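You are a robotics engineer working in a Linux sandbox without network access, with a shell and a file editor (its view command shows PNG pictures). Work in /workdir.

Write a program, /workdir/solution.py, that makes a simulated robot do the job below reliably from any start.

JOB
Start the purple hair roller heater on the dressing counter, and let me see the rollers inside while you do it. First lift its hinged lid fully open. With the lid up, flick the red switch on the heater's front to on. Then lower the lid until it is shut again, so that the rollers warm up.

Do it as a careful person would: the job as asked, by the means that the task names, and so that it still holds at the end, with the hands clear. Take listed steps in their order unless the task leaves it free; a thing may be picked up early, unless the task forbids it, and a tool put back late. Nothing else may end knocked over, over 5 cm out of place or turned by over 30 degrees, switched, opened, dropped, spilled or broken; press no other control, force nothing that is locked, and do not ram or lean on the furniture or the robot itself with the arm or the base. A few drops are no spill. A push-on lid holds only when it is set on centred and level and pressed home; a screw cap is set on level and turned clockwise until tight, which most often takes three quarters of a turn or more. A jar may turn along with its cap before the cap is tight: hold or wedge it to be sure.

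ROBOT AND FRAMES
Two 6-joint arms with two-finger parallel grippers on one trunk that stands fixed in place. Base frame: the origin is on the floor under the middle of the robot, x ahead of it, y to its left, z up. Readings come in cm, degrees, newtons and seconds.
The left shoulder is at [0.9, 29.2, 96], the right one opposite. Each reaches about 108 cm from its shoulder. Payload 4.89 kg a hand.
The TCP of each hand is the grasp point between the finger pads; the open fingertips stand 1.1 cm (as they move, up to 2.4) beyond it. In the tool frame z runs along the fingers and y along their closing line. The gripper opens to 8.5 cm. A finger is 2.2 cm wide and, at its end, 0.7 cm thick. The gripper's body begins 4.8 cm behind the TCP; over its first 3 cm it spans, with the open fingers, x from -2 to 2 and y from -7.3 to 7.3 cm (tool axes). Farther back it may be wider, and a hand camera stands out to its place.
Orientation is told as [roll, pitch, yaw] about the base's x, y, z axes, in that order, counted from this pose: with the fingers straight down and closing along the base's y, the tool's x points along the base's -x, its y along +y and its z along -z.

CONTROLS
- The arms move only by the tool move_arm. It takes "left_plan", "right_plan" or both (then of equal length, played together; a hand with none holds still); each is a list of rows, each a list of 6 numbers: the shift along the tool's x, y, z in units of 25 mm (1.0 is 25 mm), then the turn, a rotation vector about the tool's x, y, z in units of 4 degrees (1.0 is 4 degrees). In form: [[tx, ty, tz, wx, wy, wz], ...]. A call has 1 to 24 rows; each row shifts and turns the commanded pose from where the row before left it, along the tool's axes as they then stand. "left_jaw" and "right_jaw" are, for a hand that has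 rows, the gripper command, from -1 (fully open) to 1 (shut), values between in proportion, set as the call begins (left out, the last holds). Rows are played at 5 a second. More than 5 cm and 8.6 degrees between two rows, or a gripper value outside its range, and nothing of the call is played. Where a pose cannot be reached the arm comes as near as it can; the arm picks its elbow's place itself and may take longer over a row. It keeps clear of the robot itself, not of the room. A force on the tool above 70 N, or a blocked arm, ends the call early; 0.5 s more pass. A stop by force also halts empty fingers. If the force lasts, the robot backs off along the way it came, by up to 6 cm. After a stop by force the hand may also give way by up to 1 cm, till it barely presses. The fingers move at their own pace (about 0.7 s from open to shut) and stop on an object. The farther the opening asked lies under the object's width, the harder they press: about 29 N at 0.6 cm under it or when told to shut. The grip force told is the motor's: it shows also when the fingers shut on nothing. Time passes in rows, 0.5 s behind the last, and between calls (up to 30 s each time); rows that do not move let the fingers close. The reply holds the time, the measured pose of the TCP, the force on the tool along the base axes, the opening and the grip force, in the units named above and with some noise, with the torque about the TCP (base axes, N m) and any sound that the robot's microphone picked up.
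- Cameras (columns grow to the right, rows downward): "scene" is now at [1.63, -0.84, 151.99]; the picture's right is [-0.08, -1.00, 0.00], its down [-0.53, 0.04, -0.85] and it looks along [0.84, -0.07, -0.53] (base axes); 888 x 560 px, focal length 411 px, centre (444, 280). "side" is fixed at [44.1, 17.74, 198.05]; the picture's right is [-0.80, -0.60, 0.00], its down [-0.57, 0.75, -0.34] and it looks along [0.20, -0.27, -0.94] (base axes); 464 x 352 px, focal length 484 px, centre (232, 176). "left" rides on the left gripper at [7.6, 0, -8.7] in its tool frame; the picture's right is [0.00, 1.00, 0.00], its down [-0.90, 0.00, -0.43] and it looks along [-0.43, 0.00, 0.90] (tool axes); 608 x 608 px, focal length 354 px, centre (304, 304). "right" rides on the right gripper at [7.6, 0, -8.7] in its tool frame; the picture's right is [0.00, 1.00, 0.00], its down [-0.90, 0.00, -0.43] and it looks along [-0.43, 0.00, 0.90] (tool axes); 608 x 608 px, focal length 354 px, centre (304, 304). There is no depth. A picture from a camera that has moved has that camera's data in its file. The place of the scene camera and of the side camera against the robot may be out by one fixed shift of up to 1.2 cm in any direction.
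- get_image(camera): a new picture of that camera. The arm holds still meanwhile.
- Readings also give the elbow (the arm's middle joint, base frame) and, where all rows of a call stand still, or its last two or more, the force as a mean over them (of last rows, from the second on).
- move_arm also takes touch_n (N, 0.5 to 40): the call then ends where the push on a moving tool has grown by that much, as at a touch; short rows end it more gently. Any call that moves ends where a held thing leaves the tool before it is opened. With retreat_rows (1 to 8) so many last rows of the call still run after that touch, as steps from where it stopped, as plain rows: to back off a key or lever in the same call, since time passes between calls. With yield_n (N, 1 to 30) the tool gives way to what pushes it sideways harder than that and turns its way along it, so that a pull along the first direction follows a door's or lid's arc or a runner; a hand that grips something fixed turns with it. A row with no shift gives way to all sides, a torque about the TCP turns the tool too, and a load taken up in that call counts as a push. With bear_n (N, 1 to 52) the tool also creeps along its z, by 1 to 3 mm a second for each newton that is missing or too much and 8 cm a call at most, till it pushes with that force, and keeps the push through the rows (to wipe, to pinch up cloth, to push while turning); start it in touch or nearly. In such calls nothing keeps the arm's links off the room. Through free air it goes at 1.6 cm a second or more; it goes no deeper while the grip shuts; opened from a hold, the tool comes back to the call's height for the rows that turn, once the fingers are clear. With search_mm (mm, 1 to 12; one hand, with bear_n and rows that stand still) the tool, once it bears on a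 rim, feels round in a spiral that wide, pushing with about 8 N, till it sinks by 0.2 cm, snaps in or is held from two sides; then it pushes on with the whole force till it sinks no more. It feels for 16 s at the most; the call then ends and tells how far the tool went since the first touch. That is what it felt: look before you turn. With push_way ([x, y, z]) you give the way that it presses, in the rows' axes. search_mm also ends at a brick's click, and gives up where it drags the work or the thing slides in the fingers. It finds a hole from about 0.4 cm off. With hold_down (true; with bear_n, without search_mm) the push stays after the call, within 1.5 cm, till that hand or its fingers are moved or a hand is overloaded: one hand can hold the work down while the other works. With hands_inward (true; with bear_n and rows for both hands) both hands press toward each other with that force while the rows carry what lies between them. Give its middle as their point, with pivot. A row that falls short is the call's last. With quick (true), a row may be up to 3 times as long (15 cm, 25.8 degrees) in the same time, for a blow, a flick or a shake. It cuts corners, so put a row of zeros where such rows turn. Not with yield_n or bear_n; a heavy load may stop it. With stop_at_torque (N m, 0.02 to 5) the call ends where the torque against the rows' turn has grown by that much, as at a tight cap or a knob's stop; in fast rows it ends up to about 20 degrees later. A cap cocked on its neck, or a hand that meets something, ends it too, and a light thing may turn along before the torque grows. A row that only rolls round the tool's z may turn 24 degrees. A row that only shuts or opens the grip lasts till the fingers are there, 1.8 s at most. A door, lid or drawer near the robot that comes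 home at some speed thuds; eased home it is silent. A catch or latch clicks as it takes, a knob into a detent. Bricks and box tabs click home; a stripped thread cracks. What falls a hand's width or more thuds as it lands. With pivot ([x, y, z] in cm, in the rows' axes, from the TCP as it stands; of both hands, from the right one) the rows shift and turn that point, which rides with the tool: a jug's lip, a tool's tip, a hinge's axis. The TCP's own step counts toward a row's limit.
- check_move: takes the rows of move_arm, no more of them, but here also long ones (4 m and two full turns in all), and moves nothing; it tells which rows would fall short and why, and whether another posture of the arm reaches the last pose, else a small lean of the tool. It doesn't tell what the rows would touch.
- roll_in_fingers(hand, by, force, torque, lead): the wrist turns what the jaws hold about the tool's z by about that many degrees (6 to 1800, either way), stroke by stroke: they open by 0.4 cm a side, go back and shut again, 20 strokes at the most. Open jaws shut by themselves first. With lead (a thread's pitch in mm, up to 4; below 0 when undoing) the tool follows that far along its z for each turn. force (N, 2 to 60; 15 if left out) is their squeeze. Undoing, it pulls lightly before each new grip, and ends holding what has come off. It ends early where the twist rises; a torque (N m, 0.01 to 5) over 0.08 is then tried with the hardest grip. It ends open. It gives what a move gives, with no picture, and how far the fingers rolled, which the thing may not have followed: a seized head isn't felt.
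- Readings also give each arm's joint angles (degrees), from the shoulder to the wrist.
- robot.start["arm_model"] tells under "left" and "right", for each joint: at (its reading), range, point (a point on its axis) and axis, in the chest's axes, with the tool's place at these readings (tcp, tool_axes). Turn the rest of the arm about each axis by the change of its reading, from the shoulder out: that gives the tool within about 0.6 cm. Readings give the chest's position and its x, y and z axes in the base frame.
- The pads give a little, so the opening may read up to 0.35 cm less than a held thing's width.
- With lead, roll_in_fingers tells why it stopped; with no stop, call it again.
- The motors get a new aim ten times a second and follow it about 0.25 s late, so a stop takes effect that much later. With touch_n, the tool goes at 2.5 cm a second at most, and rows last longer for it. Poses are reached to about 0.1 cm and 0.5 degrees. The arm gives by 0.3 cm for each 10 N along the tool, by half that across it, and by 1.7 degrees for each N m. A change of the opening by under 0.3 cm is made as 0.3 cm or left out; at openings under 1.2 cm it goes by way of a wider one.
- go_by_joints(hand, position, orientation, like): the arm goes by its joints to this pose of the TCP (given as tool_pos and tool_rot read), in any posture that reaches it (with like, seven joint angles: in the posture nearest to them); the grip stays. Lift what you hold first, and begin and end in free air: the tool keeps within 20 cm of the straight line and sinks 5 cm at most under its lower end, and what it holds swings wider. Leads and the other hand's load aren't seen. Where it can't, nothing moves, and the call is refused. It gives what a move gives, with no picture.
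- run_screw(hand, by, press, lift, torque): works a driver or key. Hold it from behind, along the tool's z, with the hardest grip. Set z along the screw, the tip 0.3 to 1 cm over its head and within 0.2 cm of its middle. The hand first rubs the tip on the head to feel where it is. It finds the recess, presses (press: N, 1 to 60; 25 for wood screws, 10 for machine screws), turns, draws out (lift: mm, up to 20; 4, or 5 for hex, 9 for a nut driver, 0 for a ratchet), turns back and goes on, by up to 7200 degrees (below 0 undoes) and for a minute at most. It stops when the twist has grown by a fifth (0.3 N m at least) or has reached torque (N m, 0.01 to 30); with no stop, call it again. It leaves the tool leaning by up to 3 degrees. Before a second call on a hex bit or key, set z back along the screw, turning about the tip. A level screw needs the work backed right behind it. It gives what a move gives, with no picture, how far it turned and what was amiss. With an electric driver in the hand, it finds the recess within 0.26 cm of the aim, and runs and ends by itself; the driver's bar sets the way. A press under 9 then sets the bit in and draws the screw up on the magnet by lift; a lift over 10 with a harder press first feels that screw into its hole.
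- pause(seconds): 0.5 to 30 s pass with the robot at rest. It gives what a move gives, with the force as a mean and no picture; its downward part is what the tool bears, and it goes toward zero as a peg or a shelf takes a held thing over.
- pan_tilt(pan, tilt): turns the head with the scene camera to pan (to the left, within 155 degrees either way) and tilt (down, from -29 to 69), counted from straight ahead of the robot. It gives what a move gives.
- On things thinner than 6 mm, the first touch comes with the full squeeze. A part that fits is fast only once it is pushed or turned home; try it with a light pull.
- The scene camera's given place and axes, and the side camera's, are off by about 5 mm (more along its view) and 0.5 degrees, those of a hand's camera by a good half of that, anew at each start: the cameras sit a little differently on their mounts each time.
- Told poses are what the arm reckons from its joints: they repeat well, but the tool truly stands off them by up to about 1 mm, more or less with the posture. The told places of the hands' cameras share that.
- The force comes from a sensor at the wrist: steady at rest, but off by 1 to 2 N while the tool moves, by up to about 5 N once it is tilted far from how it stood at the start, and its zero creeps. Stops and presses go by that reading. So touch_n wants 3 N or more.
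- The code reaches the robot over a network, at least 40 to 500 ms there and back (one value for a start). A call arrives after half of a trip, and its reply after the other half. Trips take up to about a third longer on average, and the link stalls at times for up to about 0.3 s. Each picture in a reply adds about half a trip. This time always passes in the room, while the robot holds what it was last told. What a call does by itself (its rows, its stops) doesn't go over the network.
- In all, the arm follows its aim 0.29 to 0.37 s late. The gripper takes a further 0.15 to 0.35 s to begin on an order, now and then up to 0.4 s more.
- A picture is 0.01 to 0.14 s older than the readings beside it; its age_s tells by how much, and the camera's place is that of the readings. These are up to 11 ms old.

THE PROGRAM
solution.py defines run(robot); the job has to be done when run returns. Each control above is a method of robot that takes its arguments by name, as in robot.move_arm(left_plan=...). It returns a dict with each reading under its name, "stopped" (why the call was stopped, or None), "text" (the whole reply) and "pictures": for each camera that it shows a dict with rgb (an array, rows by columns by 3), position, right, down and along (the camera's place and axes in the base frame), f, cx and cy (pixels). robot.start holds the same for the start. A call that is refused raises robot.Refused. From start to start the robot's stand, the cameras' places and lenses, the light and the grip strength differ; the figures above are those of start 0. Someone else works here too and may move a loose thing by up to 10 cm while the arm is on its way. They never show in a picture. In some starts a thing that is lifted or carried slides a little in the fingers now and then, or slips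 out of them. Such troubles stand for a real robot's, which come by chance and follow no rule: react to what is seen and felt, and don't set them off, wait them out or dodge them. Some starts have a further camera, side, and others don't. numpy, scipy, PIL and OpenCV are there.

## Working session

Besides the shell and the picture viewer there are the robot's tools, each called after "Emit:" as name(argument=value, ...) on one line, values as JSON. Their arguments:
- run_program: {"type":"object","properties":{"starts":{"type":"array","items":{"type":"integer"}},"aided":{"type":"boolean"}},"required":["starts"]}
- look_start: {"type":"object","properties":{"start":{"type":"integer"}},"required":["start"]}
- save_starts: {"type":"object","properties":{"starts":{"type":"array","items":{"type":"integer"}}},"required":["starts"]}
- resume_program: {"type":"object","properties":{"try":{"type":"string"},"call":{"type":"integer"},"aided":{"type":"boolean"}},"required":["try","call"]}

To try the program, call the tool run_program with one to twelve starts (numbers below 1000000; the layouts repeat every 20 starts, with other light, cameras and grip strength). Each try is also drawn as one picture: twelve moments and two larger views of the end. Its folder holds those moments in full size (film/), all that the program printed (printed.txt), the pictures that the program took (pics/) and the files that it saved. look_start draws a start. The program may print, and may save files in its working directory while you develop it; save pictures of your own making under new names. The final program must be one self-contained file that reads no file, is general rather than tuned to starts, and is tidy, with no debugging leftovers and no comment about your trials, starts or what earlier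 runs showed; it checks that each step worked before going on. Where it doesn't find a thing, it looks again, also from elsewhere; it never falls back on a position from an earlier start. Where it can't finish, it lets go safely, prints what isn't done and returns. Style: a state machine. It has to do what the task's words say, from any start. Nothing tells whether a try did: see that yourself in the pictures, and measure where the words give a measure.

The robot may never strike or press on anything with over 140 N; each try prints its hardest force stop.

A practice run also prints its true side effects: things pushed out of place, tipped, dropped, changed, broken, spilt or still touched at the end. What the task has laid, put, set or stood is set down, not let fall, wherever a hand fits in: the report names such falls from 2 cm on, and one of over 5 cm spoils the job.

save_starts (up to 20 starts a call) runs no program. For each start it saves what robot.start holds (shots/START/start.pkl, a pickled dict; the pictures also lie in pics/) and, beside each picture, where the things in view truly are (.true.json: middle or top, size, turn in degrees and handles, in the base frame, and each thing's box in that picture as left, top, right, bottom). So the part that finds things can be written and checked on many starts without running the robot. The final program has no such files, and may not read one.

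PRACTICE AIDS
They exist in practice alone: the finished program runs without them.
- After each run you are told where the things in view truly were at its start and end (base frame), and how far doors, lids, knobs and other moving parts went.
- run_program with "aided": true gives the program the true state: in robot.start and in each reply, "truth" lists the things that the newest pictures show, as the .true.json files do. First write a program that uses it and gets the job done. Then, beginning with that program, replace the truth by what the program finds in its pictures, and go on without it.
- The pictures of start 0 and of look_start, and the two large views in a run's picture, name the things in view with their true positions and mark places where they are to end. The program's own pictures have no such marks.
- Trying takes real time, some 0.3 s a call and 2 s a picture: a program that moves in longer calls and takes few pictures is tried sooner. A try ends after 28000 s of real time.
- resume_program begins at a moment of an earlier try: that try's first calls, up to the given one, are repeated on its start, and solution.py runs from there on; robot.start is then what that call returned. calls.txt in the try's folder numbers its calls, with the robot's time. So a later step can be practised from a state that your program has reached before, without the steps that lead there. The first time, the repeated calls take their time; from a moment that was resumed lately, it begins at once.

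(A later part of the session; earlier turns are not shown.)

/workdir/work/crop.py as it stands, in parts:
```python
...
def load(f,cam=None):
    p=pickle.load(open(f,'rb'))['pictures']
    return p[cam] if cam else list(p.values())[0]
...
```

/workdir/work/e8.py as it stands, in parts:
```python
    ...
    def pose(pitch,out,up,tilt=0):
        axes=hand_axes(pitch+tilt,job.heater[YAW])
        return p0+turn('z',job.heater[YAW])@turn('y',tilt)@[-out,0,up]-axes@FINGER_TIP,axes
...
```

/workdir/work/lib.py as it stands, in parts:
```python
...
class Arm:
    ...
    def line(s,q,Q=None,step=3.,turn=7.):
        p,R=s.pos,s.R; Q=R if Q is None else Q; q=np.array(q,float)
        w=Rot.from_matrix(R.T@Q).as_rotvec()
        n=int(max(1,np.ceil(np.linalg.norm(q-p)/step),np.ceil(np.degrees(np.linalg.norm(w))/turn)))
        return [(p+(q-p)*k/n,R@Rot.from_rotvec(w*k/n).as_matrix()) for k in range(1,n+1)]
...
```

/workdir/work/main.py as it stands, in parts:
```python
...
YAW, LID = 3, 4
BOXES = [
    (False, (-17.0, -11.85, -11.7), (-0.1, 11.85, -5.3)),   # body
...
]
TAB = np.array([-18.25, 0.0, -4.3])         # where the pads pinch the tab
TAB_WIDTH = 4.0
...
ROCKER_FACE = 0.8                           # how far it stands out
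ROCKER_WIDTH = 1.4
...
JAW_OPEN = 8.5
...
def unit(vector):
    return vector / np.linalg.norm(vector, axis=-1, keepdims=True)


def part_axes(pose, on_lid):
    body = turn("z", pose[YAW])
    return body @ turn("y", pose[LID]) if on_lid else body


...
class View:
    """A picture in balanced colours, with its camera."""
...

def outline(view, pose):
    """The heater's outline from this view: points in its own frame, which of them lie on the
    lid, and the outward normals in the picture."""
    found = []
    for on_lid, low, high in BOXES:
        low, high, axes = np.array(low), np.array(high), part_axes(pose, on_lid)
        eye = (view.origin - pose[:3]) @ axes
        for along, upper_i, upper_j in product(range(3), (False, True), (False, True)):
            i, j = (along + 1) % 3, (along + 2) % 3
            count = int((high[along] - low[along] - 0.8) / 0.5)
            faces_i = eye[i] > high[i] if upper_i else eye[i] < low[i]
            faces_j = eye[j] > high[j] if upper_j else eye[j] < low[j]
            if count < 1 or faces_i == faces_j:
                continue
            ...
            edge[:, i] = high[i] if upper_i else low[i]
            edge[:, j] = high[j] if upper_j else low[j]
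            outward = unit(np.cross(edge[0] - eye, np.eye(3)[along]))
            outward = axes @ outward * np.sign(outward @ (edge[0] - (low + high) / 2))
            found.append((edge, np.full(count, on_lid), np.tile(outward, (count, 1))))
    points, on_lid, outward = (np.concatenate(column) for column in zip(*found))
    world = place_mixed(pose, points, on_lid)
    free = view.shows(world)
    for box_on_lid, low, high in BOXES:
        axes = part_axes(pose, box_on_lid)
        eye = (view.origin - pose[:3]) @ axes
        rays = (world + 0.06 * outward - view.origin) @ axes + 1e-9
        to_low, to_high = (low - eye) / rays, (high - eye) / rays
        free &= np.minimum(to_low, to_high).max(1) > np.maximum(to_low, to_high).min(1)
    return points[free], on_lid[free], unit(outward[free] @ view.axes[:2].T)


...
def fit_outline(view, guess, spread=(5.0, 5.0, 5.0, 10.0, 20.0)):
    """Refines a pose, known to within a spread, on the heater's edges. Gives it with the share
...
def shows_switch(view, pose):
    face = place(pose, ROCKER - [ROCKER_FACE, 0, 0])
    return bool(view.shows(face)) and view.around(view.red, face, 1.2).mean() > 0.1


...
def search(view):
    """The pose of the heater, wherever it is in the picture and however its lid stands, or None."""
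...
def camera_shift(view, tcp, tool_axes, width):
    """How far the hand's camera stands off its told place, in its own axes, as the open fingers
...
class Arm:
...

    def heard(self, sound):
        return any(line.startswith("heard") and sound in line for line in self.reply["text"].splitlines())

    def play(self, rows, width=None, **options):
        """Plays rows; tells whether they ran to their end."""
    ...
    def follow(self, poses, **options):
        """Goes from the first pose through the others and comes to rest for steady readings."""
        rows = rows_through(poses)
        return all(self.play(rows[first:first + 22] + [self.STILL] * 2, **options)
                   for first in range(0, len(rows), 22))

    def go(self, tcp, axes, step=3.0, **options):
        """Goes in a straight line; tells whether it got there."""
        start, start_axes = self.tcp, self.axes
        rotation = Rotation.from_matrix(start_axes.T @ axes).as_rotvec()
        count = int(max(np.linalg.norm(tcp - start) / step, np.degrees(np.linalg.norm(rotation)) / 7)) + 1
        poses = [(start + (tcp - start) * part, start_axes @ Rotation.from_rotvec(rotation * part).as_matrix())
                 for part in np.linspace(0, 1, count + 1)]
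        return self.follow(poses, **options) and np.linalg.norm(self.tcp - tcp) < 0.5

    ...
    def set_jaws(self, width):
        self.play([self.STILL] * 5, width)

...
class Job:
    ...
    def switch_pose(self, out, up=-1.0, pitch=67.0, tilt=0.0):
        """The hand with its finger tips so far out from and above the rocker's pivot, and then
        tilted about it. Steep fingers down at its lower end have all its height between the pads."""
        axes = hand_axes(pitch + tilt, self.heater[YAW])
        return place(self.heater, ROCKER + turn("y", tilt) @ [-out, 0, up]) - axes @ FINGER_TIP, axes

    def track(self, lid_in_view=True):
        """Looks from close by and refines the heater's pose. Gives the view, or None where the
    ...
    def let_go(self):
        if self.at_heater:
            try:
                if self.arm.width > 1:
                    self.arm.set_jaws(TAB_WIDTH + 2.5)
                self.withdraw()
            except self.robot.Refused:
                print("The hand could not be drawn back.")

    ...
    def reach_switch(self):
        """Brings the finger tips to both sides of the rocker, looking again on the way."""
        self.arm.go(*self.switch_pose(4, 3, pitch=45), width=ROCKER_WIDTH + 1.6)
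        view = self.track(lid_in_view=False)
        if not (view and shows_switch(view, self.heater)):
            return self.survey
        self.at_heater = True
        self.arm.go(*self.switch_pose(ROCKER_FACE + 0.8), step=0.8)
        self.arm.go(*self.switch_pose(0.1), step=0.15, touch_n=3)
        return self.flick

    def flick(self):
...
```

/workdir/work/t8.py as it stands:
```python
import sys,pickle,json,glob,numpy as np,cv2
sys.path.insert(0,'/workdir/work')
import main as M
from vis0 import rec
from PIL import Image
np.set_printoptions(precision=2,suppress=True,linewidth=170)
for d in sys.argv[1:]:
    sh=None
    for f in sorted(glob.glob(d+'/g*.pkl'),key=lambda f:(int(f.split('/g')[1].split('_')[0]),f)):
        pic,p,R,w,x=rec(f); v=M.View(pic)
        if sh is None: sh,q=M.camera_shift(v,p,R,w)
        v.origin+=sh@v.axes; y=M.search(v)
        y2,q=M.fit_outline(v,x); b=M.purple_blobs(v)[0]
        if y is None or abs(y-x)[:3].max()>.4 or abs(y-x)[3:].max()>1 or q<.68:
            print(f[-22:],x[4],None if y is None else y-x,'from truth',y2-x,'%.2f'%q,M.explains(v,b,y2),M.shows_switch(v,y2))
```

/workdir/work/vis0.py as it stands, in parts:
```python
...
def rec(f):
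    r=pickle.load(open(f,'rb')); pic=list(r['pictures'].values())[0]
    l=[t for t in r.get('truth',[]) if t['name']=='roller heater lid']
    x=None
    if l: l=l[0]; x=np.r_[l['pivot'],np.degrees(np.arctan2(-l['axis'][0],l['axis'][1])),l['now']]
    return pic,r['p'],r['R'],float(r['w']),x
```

```bash
cd /workdir; ls runs/012_start20 runs/012_start32 runs/010_start20; cat runs/012_start20/printed.txt; python3 work/t8.py runs/012_start20 runs/012_start32; cat work/t7.py
```

```text
runs/010_start20:
005_survey.pkl
007_reach_tab.pkl
009_reach_tab.pkl
030_survey.pkl
033_survey.pkl
035_read_lamp.pkl
037_reach_switch.pkl
046_read_lamp.pkl
048_survey.pkl
050_reach_tab.pkl
052_reach_tab.pkl
073_survey.pkl
075_read_lamp.pkl
calls.txt
film
film.png
log.txt
pics
printed.txt
solution.py

runs/012_start20:
calls.txt
film
film.png
g0_0.pkl
g0_1.pkl
g0_2.pkl
g0_3.pkl
g100_0.pkl
g100_1.pkl
g100_2.pkl
g100_3.pkl
g12_0.pkl
g12_1.pkl
g12_2.pkl
g12_3.pkl
g27_0.pkl
g27_1.pkl
g27_2.pkl
g27_3.pkl
g43_0.pkl
g43_1.pkl
g43_2.pkl
g43_3.pkl
g58_0.pkl
g58_1.pkl
g58_2.pkl
g58_3.pkl
g72_0.pkl
g72_1.pkl
g72_2.pkl
g72_3.pkl
g88_0.pkl
g88_1.pkl
g88_2.pkl
g88_3.pkl
pics
printed.txt
solution.py

runs/012_start32:
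calls.txt
film
film.png
g0_0.pkl
g0_1.pkl
g0_2.pkl
g0_3.pkl
g100_0.pkl
g100_1.pkl
g100_2.pkl
g100_3.pkl
g12_0.pkl
g12_1.pkl
g12_2.pkl
g12_3.pkl
g27_0.pkl
g27_1.pkl
g27_2.pkl
g27_3.pkl
g43_0.pkl
g43_1.pkl
g43_2.pkl
g43_3.pkl
g58_0.pkl
g58_1.pkl
g58_2.pkl
g58_3.pkl
g72_0.pkl
g72_1.pkl
g72_2.pkl
g72_3.pkl
g88_0.pkl
g88_1.pkl
g88_2.pkl
g88_3.pkl
pics
printed.txt
solution.py
The lid stands at 0.3 degrees.
0 [ 86.6   5.  103.8  -0.   -0. ]
12 [ 86.6   5.  103.8  -0.   12.1]
27 [ 86.6   5.  103.8  -0.   27.2]
43 [ 86.6   5.  103.8  -0.   43.3]
The heater is not where it was; looking again.
no reach
58 [ 86.6   5.  103.8  -0.   43.3]
The heater is not where it was; looking again.
no reach
72 [ 86.6   5.  103.8  -0.   43.3]
The heater is not where it was; looking again.
no reach
88 [ 86.6   5.  103.8  -0.   43.3]
The heater is not where it was; looking again.
no reach
100 [ 86.6   5.  103.8  -0.   43.3]
/012_start20/g43_0.pkl 43.3 None from truth [-0.78  0.   -0.96  0.15  4.46] 0.62 True False
/012_start20/g43_3.pkl 43.3 None from truth [ 0.14  0.03  0.08 -0.21 -0.7 ] 0.37 True True
/012_start20/g58_0.pkl 43.3 None from truth [-0.7  -0.02 -0.9  -0.01  4.09] 0.67 True False
/012_start20/g58_1.pkl 43.3 None from truth [ 0.12 -0.    0.02 -0.18 -0.72] 0.35 True True
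/012_start20/g58_2.pkl 43.3 None from truth [ 2.05  1.28 -6.29 -0.1   8.2 ] 0.71 False False
/012_start20/g58_3.pkl 43.3 None from truth [-0.73 -0.14 -0.72 -0.54  3.74] 0.66 True False
/012_start20/g72_0.pkl 43.3 None from truth [-0.69 -0.09 -0.85 -0.42  4.07] 0.65 True False
/012_start20/g72_3.pkl 43.3 None from truth [ 0.09 -0.    0.04 -0.01 -0.46] 0.46 True True
/012_start20/g88_0.pkl 43.3 None from truth [-0.67 -0.07 -0.89 -0.31  4.23] 0.50 True False
/012_start20/g88_1.pkl 43.3 None from truth [-1.81 -0.03 -1.97 -0.24  9.18] 0.59 True False
/012_start20/g88_2.pkl 43.3 None from truth [ 1.54  0.82 -4.08 -0.29  5.5 ] 0.78 False False
/012_start20/g88_3.pkl 43.3 None from truth [-1.47 -0.06 -1.7  -0.25  7.78] 0.64 True False
012_start20/g100_0.pkl 43.3 None from truth [-0.73 -0.08 -0.97 -0.46  4.33] 0.62 True False
012_start20/g100_1.pkl 43.3 None from truth [-1.32 -0.07 -1.57 -0.53  7.17] 0.56 True False
012_start20/g100_2.pkl 43.3 None from truth [ 2.16  1.41 -6.81 -0.17  8.74] 0.73 False False
012_start20/g100_3.pkl 43.3 None from truth [ 2.06  1.08 -6.32 -0.31  8.3 ] 0.67 False False
/012_start32/g43_0.pkl 43.1 None from truth [-0.83 -0.13 -1.02 -0.18  4.35] 0.54 True False
/012_start32/g43_1.pkl 43.1 None from truth [-1.65 -0.02 -1.83  0.09  8.44] 0.61 True False
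/012_start32/g43_2.pkl 43.1 None from truth [-1.19 -0.07 -1.29  0.05  6.08] 0.64 True False
/012_start32/g58_0.pkl 43.1 None from truth [-0.84 -0.16 -1.05 -0.27  4.94] 0.64 True False
/012_start32/g72_0.pkl 43.1 None from truth [-0.9  -0.03 -1.13  0.44  4.97] 0.67 True False
/012_start32/g72_3.pkl 43.1 None from truth [ 0.11 -0.15  0.07 -0.   -1.48] 0.33 True True
/012_start32/g88_0.pkl 43.1 None from truth [-0.89 -0.16 -1.09 -0.4   4.96] 0.66 True False
/012_start32/g88_1.pkl 43.1 None from truth [-1.86  0.   -2.21  0.7   9.7 ] 0.63 True False
/012_start32/g88_2.pkl 43.1 None from truth [ 0.03 -0.09  0.06  0.08 -0.78] 0.33 True True
012_start32/g100_0.pkl 43.1 None from truth [-0.88 -0.   -1.11  0.61  4.74] 0.56 True False
012_start32/g100_1.pkl 43.1 None from truth [-2.07 -0.01 -2.47  0.31 10.63] 0.55 True False
012_start32/g100_3.pkl 43.1 None from truth [-0.91 -0.06 -1.06  0.36  4.89] 0.62 True False
import sys,pickle,numpy as np,cv2
sys.path.insert(0,'/workdir/work')
import main as M
from vis0 import rec
from PIL import Image
np.set_printoptions(precision=2,suppress=True,linewidth=170)
pic,p,R,w,x=rec(sys.argv[1]); v=M.View(pic); sh,q=M.camera_shift(v,p,R,w); v.origin+=sh@v.axes; print(x,sh,q)
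ims=[pic['rgb'].copy()]
B=M.purple_blobs(v); print([b.sum() for b in B])
im=pic['rgb'].copy()
for b,c in zip(B,([0,127,0],[127,0,0],[0,0,127])): im[b>0]=(im[b>0]*.5+c).astype(np.uint8)
ims.append(im)
for blob in B:
    G=[M.lay_over(v,blob,yaw,lid) for yaw in range(-45,46,15) for lid in range(0,101,20)]; G.sort(key=lambda g:-g[1])
    for g,o in G[:5]:
        y,q=M.fit_outline(v,g); print(g,'%.2f'%o,'->',y,'%.2f'%q,M.shows_switch(v,y),M.covers_purple(v,y))
y=M.search(v); print(y)
im=pic['rgb'].copy()
if y is not None:
    P,L,N=M.outline(v,y)
    for a in v.project(M.place_mixed(y,P,L)): cv2.circle(im,tuple(np.round(a).astype(int)),1,(0,255,0),-1)
ims.append(im)
Image.fromarray(np.hstack(ims)).save('/workdir/work/z.png')
```

```bash
cd /workdir; python3 work/t9.py runs/012_start20/g27_0.pkl runs/012_start20/g43_0.pkl runs/012_start32/g43_0.pkl runs/012_start32/g43_1.pkl
```

```text
(no output)
```

View /workdir/work/z.png

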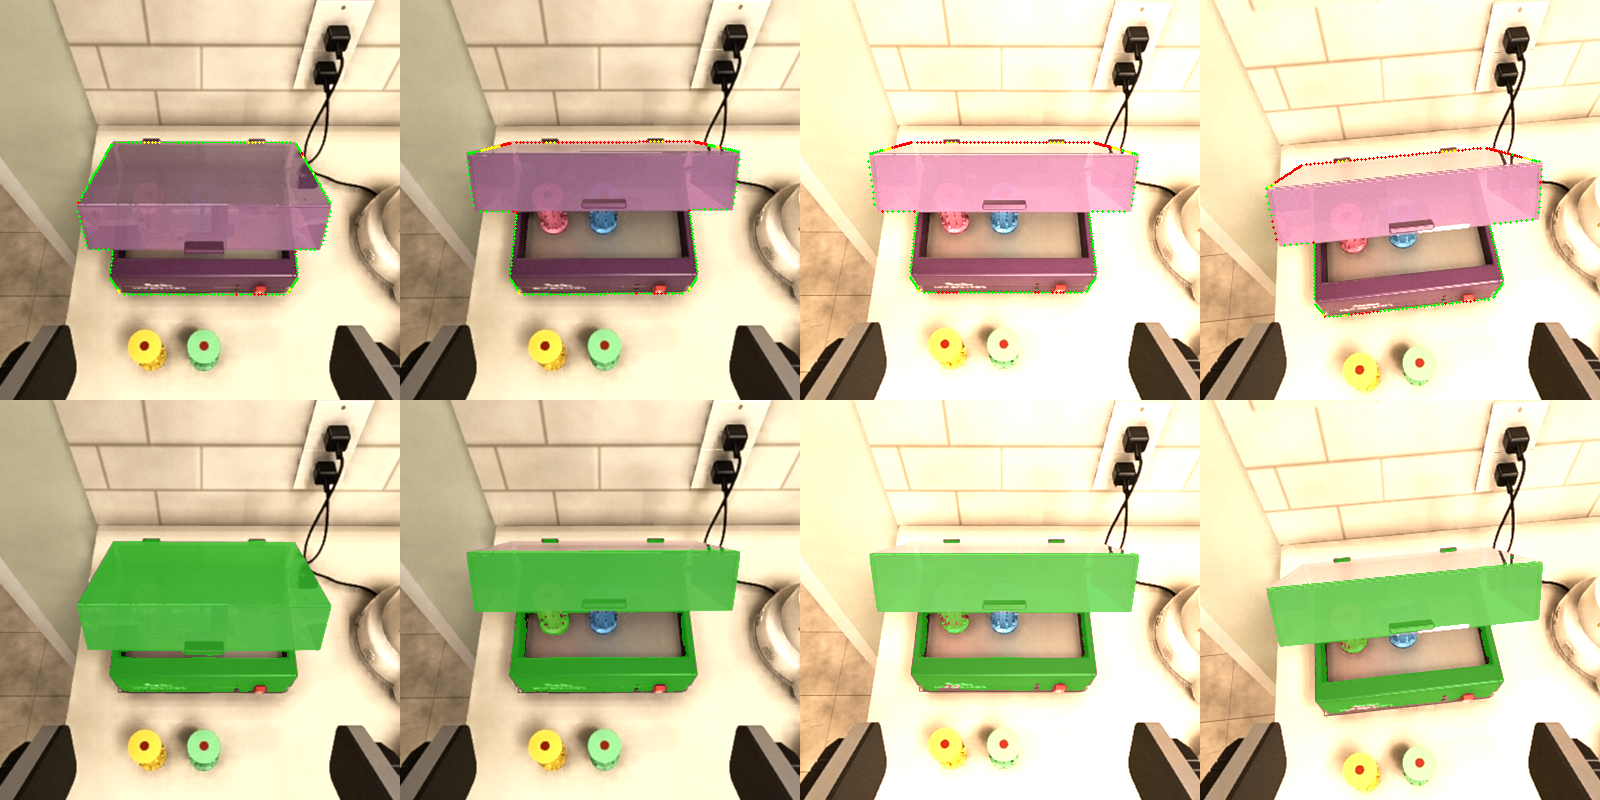

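```bash
cd /workdir; cp work/main.py work/main_v1.py; python3 - <<'E'
s=open('work/main.py').read()
old=s[s.index("BOXES = ["):s.index("TAB = np.array")]
new='''BODY = (False, (-17.0, -11.85, -11.7), (-0.1, 11.85, -5.3))
BACK_WALL = (False, (-1.2, -11.3, -5.3), (-0.2, 11.3, -0.45))
LID_TOP = (True, (-17.1, -12.0, -0.25), (-0.1, 12.0, 0.05))
LID_FRONT = (True, (-17.1, -12.0, -5.05), (-16.8, 12.0, 0.05))
LID_LEFT = (True, (-17.1, 11.7, -5.05), (-0.1, 12.0, 0.05))
LID_RIGHT = (True, (-17.1, -12.0, -5.05), (-0.1, -11.7, 0.05))
LID_TAB = (True, (-18.75, -2.0, -4.6), (-17.1, 2.0, -4.0))
BOXES = [BODY, BACK_WALL, LID_TOP, LID_FRONT, LID_LEFT, LID_RIGHT, LID_TAB]
'''
s=s.replace(old,new)
s=s.replace('''def outline(view, pose):
''','''def purple_boxes(view, pose):
    """The boxes that look purple. Seen nearly edge-on, the lid's top mirrors the room instead."""
    eye = unit(view.origin - pose[:3]) @ part_axes(pose, True)
    return [BODY, LID_FRONT, LID_TAB] if 0 < eye[2] < 0.2 else BOXES


def outline(view, pose):
''')
s=s.replace('''    found = []
    for on_lid, low, high in BOXES:
        low, high, axes''','''    found, boxes = [], purple_boxes(view, pose)
    for on_lid, low, high in boxes:
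        low, high, axes''')
s=s.replace("for box_on_lid, low, high in BOXES:","for box_on_lid, low, high in boxes:")
open('work/main.py','w').write(s)
E
python3 work/t8.py runs/012_start20 runs/012_start32; echo ---; cat > work/t10.py <<'E'
import sys,pickle,glob,numpy as np,time
sys.path.insert(0,'/workdir/work')
import main as M
from vis0 import rec
np.set_printoptions(precision=2,suppress=True,linewidth=170)
for f in sys.argv[1:]:
    pic,p,R,w,x=rec(f); v=M.View(pic)
    if x is None or w<8.3: continue
    sh,q=M.camera_shift(v,p,R,w); v.origin+=sh@v.axes; t=time.time(); y=M.search(v); t=time.time()-t
    print(f[-32:],x[4],'cal%.2f'%q,None if y is None else y-x,'' if y is None else '%.2f'%M.fit_outline(v,y)[1],'%.1fs'%t)
E
python3 work/t10.py runs/010_*/*_survey.pkl runs/007_*/*_survey.pkl runs/008_*/*_survey.pkl runs/006_*/survey*.pkl
```

```text
/012_start20/g43_2.pkl 43.3 [ 0.19  0.02  0.01 -0.32  1.97] from truth [ 0.19  0.02  0.01 -0.31  1.97] 0.73 True True
/012_start20/g72_1.pkl 43.3 [ 0.19 -0.02  0.03 -0.24  1.57] from truth [ 0.19 -0.02  0.03 -0.24  1.57] 0.76 True True
/012_start32/g58_2.pkl 43.1 [ 0.04 -0.03  0.16 -0.07  1.31] from truth [ 0.04 -0.03  0.16 -0.07  1.31] 0.75 True True
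/012_start32/g72_3.pkl 43.1 [ 0.11 -0.13 -0.12  0.12  0.34] from truth [ 0.11 -0.15 -0.11  0.02  0.23] 0.65 True True
012_start32/g100_2.pkl 43.1 [ 0.17 -0.1   0.07  0.03  1.69] from truth [ 0.17 -0.1   0.07  0.04  1.69] 0.75 True True
---
runs/010_start20/005_survey.pkl -0.0 cal0.96 [ 0.14  0.03  0.02 -0.12  0.08] 0.93 0.8s
runs/010_start20/030_survey.pkl 99.8 cal0.99 [ 0.11 -0.06  0.1  -0.32 -0.24] 0.77 0.7s
runs/010_start20/033_survey.pkl 99.7 cal0.96 [ 0.15 -0.1   0.1  -0.43 -0.34] 0.76 0.8s
runs/010_start20/048_survey.pkl 99.7 cal1.00 [ 0.13 -0.09  0.12 -0.36 -0.24] 0.75 0.8s
runs/010_start20/073_survey.pkl -0.0 cal0.99 [ 0.1  -0.   -0.   -0.01  0.18] 0.92 0.7s
runs/010_start30/005_survey.pkl -0.0 cal0.97 [ 0.03  0.13 -0.06 -0.33  0.24] 0.93 0.8s
runs/010_start30/030_survey.pkl 100.0 cal0.97 [ 0.02  0.06  0.01 -1.07 -0.13] 0.77 0.7s
runs/010_start30/111_survey.pkl 100.0 cal0.97 [ 0.    0.07 -0.02 -0.9  -0.17] 0.77 0.6s
runs/010_start30/136_survey.pkl -0.0 cal0.97 [ 0.    0.12 -0.06 -0.37  0.25] 0.92 0.8s
runs/007_start1/005_survey.pkl -0.0 cal1.00 [ 0.09  0.04 -0.01  0.03  0.29] 0.92 0.9s
runs/007_start1/030_survey.pkl 99.6 cal0.94 [ 0.05  0.01  0.07  0.05 -0.32] 0.77 0.8s
runs/007_start1/045_survey.pkl 99.6 cal0.96 [ 0.07  0.06  0.08  0.32 -0.32] 0.77 0.8s
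runs/007_start1/070_survey.pkl -0.0 cal1.00 [ 0.11  0.06 -0.01  0.28  0.16] 0.92 0.7s
runs/007_start3/005_survey.pkl -0.0 cal0.90 [-0.08 -0.07 -0.19  0.1   0.47] 0.92 0.7s
runs/007_start3/030_survey.pkl 100.0 cal0.89 [-0.12 -0.03 -0.11  0.44  0.06] 0.75 0.8s
runs/007_start3/044_survey.pkl 100.0 cal0.89 [-0.12 -0.03 -0.12  0.43 -0.13] 0.73 0.8s
runs/007_start3/069_survey.pkl -0.0 cal0.89 [-0.05 -0.07 -0.19  0.3   0.36] 0.92 0.7sTraceback (most recent call last):
  File "/workdir/work/t10.py", line 7, in <module>
    pic,p,R,w,x=rec(f); v=M.View(pic)
                ~~~^^^
  File "/workdir/work/vis0.py", line 108, in rec
    r=pickle.load(open(f,'rb')); pic=list(r['pictures'].values())[0]
                  ~~~~^^^^^^^^
FileNotFoundError: [Errno 2] No such file or directory: 'runs/008_*/*_survey.pkl'
```

```bash
cd /workdir; python3 - <<'E'
import json,glob
for s in (0,1,3):
    f=sorted(glob.glob(f'shots/{s}/**/*scene*.true.json',recursive=True))[0]
    T=json.load(open(f)); T=T if isinstance(T,list) else T.get('things',T)
    print(f)
    for t in T: print('  ',{k:v for k,v in t.items() if k not in('box','box_px')})
E
cat work/kin.py | head -60
```

```text
shots/0/pics/000_scene.true.json
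   {'name': 'roller heater lid', 'centre': [76.4, 5.0, 102.7], 'handles': [[68.3, 5.0, 99.5]], 'moves': 'turns', 'axis': [0.0, 1.0, 0.0], 'pivot': [86.6, 5.0, 103.8], 'now': -0.0, 'shut_open': [0.0, 100.0]}
   {'name': 'roller heater switch', 'centre': [69.1, -2.5, 94.9], 'handles': [[68.6, -2.5, 95.5], [68.9, -2.5, 94.1]], 'moves': 'turns', 'axis': [0.0, 1.0, 0.0], 'pivot': [69.5, -2.5, 95.0], 'now': -12.0, 'shut_open': [-12.0, 12.0]}
   {'name': 'wax tin bail', 'centre': [55.0, -25.5, 96.8], 'handles': [[53.2, -25.9, 96.8]], 'moves': 'turns', 'axis': [0.17, -0.98, 0.0], 'pivot': [58.0, -25.0, 96.8], 'now': 90.0, 'shut_open': [90.0, 0.0]}
shots/1/pics/000_scene.true.json
   {'name': 'roller heater lid', 'centre': [81.4, 10.0, 102.7], 'handles': [[73.3, 10.0, 99.5]], 'moves': 'turns', 'axis': [0.0, 1.0, 0.0], 'pivot': [91.6, 10.0, 103.8], 'now': -0.0, 'shut_open': [0.0, 100.0]}
   {'name': 'roller heater switch', 'centre': [74.1, 2.5, 94.9], 'handles': [[73.6, 2.5, 95.5], [73.9, 2.5, 94.1]], 'moves': 'turns', 'axis': [0.0, 1.0, 0.0], 'pivot': [74.5, 2.5, 95.0], 'now': -12.0, 'shut_open': [-12.0, 12.0]}
   {'name': 'wax tin bail', 'centre': [60.0, -20.5, 96.8], 'handles': [[58.2, -20.9, 96.8]], 'moves': 'turns', 'axis': [0.17, -0.98, 0.0], 'pivot': [63.0, -20.0, 96.8], 'now': 90.0, 'shut_open': [90.0, 0.0]}
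shots/3/pics/000_scene.true.json
   {'name': 'roller heater lid', 'centre': [76.4, 5.0, 102.7], 'handles': [[68.3, 5.0, 99.5]], 'moves': 'turns', 'axis': [0.0, 1.0, 0.0], 'pivot': [86.6, 5.0, 103.8], 'now': -0.0, 'shut_open': [0.0, 100.0]}
   {'name': 'roller heater switch', 'centre': [69.1, -2.5, 94.9], 'handles': [[68.6, -2.5, 95.5], [68.9, -2.5, 94.1]], 'moves': 'turns', 'axis': [0.0, 1.0, 0.0], 'pivot': [69.5, -2.5, 95.0], 'now': -12.0, 'shut_open': [-12.0, 12.0]}
   {'name': 'wax tin bail', 'centre': [55.0, -25.5, 96.8], 'handles': [[53.2, -25.9, 96.8]], 'moves': 'turns', 'axis': [0.17, -0.98, 0.0], 'pivot': [58.0, -25.0, 96.8], 'now': 90.0, 'shut_open': [90.0, 0.0]}
import pickle,numpy as np
from scipy.spatial.transform import Rotation as Rot
from scipy.optimize import least_squares
d=pickle.load(open('/workdir/shots/0/start.pkl','rb'))
AM=d['arm_model']; C=np.array([0,0,96.])
def fk(h,q,pts=False):
    m=AM[h]; R=np.eye(3); t=np.zeros(3); P=[]
    for i in range(7):
        a=np.array(m['axis'][i]); p=np.array(m['point'][i])
        P.append(R@p+t+C)
        if np.linalg.norm(a)<.5: continue
        Ri=Rot.from_rotvec(a/np.linalg.norm(a)*np.radians(q[i]-m['at'][i])).as_matrix()
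        t=t+R@(p-Ri@p); R=R@Ri
    T=R@np.array(m['tcp'])+t+C; A=R@np.array(m['tool_axes']).T
    return (T,A,P) if pts else (T,A)
def ik(h,p,A,q0):
    idx=[0,1,3,4,5,6]
    def f(x):
        q=np.zeros(7); q[idx]=x
        T,B=fk(h,q)
        return np.r_[T-p,Rot.from_matrix(B@A.T).as_rotvec()*30]
    r=least_squares(f,np.array(q0,float)[idx])
    q=np.zeros(7); q[idx]=r.x
    return q,np.linalg.norm(r.fun)
def tool(pitch,yaw=0,roll=0):
    p=np.radians(pitch)
    z=np.array([np.cos(p),0,-np.sin(p)]); x=np.array([np.sin(p),0,np.cos(p)]); y=np.cross(z,x)
    return Rot.from_euler('z',yaw,degrees=True).as_matrix()@np.c_[x,y,z]@Rot.from_euler('z',roll,degrees=True).as_matrix()
if __name__=='__main__':
    np.set_printoptions(precision=1,suppress=True,linewidth=150)
    for h in('left','right'):
        q0=np.array(AM[h]['at']); q0[6]-=180
        for name,p,ps in[('tab',[73.3,5,99.5],[20,30,45,60]),('tab',[68.3,10,99.5],[20,30,45,60]),('open',[90.5,5,122.6],[10,20,30,40,50,55,60]),('open',[90.5,10,122.6],[10,20,30,40,50,55,60]),('sw',[68,-2.5,95.5],[30,45,60]),('sw',[73,2.5,95.5],[30,45,60]),('look',[50,5,120],[30,45,60,90])]:
            for pi in ps:
                q,e=ik(h,np.array(p),tool(pi),q0)
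                T,A,P=fk(h,q,True)
                print(h,name,p,pi,q,round(e,2),'elbow',P[3],'w1',P[4],'w2',P[5])
```

```bash
cd /workdir; python3 - <<'E'
s=open('work/main.py').read()
def rep(a,b):
    global s
    assert s.count(a)==1,(s.count(a),a)
    s=s.replace(a,b)
rep('''    def heard(self, sound):
        return any(line.startswith("heard") and sound in line for line in self.reply["text"].splitlines())

''','')
rep('''    def go(self, tcp, axes, step=3.0, **options):
        """Goes in a straight line; tells whether it got there."""
''','''    def go(self, tcp, axes, step=3.0, touch_n=10, width=None):
        """Goes in a straight line, stopping at a touch; tells whether it got there."""
''')
rep("return self.follow(poses, **options) and np.linalg.norm(self.tcp - tcp) < 0.5","return self.follow(poses, touch_n=touch_n, width=width) and np.linalg.norm(self.tcp - tcp) < 0.5")
rep('''                if self.arm.width > 1:
                    self.arm.set_jaws(TAB_WIDTH + 2.5)
''','''                self.arm.set_jaws(min(self.arm.width + 2, JAW_OPEN))
''')
rep('''        self.arm.go(*self.switch_pose(4, 3, pitch=45), width=ROCKER_WIDTH + 1.6)
        view = self.track(lid_in_view=False)
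        if not (view and shows_switch(view, self.heater)):
            return self.survey
        self.at_heater = True
        self.arm.go(*self.switch_pose(ROCKER_FACE + 0.8), step=0.8)
        self.arm.go(*self.switch_pose(0.1), step=0.15, touch_n=3)
        return self.flick
''','''        arrived = self.arm.go(*self.switch_pose(4, 3, pitch=45), width=ROCKER_WIDTH + 1.6)
        view = arrived and self.track(lid_in_view=False)
        if not (view and shows_switch(view, self.heater)):
            return self.survey
        self.at_heater = True
        arrived = (self.arm.go(*self.switch_pose(ROCKER_FACE + 0.8), step=0.8, touch_n=6)
                   and self.arm.go(*self.switch_pose(0.1), step=0.15, touch_n=3))
        return self.flick if arrived else self.survey
''')
open('work/main.py','w').write(s)
E
cat work/main.py work/dev.py > solution.py; cat work/show.sh
```

```text
#!/bin/bash
# show.sh dir pattern
sed 's/  */ /g; s/\[ /[/g; s/ \]/]/g; s/ err.*//; s/ j7 -[0-9]*//; s/(left hand): the force on the tool changed by as muc//' $1/log.txt | grep -E "$2" | cut -c1-200
```

Emit:
run_program(starts=[30,20,1], aided=true)

```text
start 30: the program ran to its end; ended at 245 s after 73 calls; force stops 0; side effects: none; picture: runs/013_start30/film.png
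truly, at the start (base frame, cm): roller heater lid middle [81.4, 10.0, 102.7], turned to -0.0 degrees (shut 0.0, open 100.0); roller heater switch middle [74.1, 2.5, 94.9], turned to -12.0 degrees (shut -12.0, open 12.0)
truly, at the end (base frame, cm): roller heater lid middle [81.4, 10.0, 102.7], turned to -0.0 degrees (shut 0.0, open 100.0); roller heater switch middle [74.1, 2.5, 95.1], turned to 12.0 degrees (shut -12.0, open 12.0); green hot roller middle [66.0, 10.0, 94.4], turned 0.0 degrees; yellow hot roller middle [66.0, 17.0, 94.4], turned -30.0 degrees; roller heater middle [83.0, 10.0, 97.2], turned -90.0 degrees; wax tin bail middle [60.0, -20.5, 96.8], turned to 90.0 degrees (shut 90.0, open 0.0)
truly, parts that move: roller heater lid turns from 0 (shut) to 100 (open) degrees: -0 at the start, -0 to 100 on the way, -0 at the end; roller heater switch turns from -12 (shut) to 12 (open) degrees: -12 at the start, -12 to 12 on the way, 12 at the end; wax tin bail turns from 90 (shut) to 0 (open) degrees: 90 at the start, 90 to 90 on the way, 90 at the end; wax warmer dial turns from 0 (shut) to 140 (open) degrees: 0 at the start, 0 to 0 on the way, 0 at the end; curlers drawer slides from 0 (shut) to 350 (open) mm: 0 at the start, 0 to 0 on the way, 0 at the end
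The lid stands at 0.3 degrees.
The lid stands at 99.9 degrees.
The lamp is off.
The lamp is on.
The lid stands at 99.8 degrees.
The lid stands at 0.3 degrees.
The lamp is on.
Done: the lid was opened, the heater switched on and the lid shut again.

start 20: the program ran to its end; ended at 239 s after 73 calls; force stops 0; side effects: none; picture: runs/013_start20/film.png
truly, at the start (base frame, cm): roller heater lid middle [76.4, 5.0, 102.7], turned to -0.0 degrees (shut 0.0, open 100.0); roller heater switch middle [69.1, -2.5, 94.9], turned to -12.0 degrees (shut -12.0, open 12.0); wax tin bail middle [55.0, -25.5, 96.8], turned to 90.0 degrees (shut 90.0, open 0.0)
truly, at the end (base frame, cm): roller heater lid middle [76.4, 5.0, 102.7], turned to -0.0 degrees (shut 0.0, open 100.0); roller heater switch middle [69.1, -2.4, 95.1], turned to 12.0 degrees (shut -12.0, open 12.0); green hot roller middle [61.0, 5.0, 94.4], turned 0.0 degrees; yellow hot roller middle [61.0, 12.0, 94.4], turned -30.0 degrees; wax tin bail middle [55.0, -25.5, 96.8], turned to 90.0 degrees (shut 90.0, open 0.0); roller heater middle [78.0, 5.0, 97.2], turned -90.0 degrees
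truly, parts that move: roller heater lid turns from 0 (shut) to 100 (open) degrees: -0 at the start, -0 to 100 on the way, -0 at the end; roller heater switch turns from -12 (shut) to 12 (open) degrees: -12 at the start, -12 to 12 on the way, 12 at the end; wax tin bail turns from 90 (shut) to 0 (open) degrees: 90 at the start, 90 to 90 on the way, 90 at the end; wax warmer dial turns from 0 (shut) to 140 (open) degrees: 0 at the start, 0 to 0 on the way, 0 at the end; curlers drawer slides from 0 (shut) to 350 (open) mm: 0 at the start, 0 to 0 on the way, 0 at the end
The lid stands at 0.1 degrees.
The lid stands at 99.1 degrees.
The lamp is off.
The lamp is on.
The lid stands at 99.2 degrees.
The lid stands at 0.1 degrees.
The lamp is on.
Done: the lid was opened, the heater switched on and the lid shut again.

start 1: the program ran to its end; ended at 236 s after 73 calls; force stops 0; side effects: none; picture: runs/013_start1/film.png
truly, at the start (base frame, cm): roller heater lid middle [81.4, 10.0, 102.7], turned to -0.0 degrees (shut 0.0, open 100.0); roller heater switch middle [74.1, 2.5, 94.9], turned to -12.0 degrees (shut -12.0, open 12.0); wax tin bail middle [60.0, -20.5, 96.8], turned to 90.0 degrees (shut 90.0, open 0.0)
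truly, at the end (base frame, cm): roller heater lid middle [81.4, 10.0, 102.7], turned to -0.0 degrees (shut 0.0, open 100.0); roller heater switch middle [74.1, 2.5, 95.1], turned to 12.0 degrees (shut -12.0, open 12.0); green hot roller middle [66.0, 10.0, 94.4], turned 0.0 degrees; yellow hot roller middle [66.0, 17.0, 94.4], turned -30.0 degrees; roller heater middle [83.0, 10.0, 97.2], turned -90.0 degrees; wax tin bail middle [60.0, -20.5, 96.8], turned to 90.0 degrees (shut 90.0, open 0.0)
truly, parts that move: roller heater lid turns from 0 (shut) to 100 (open) degrees: -0 at the start, -0 to 100 on the way, -0 at the end; roller heater switch turns from -12 (shut) to 12 (open) degrees: -12 at the start, -12 to 12 on the way, 12 at the end; wax tin bail turns from 90 (shut) to 0 (open) degrees: 90 at the start, 90 to 90 on the way, 90 at the end; wax warmer dial turns from 0 (shut) to 140 (open) degrees: 0 at the start, 0 to 0 on the way, 0 at the end; curlers drawer slides from 0 (shut) to 350 (open) mm: 0 at the start, 0 to 0 on the way, 0 at the end
The lid stands at 0.4 degrees.
The lid stands at 99.6 degrees.
The lamp is off.
The lamp is on.
The lid stands at 99.6 degrees.
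The lid stands at 0.1 degrees.
The lamp is on.
Done: the lid was opened, the heater switched on and the lid shut again.
```

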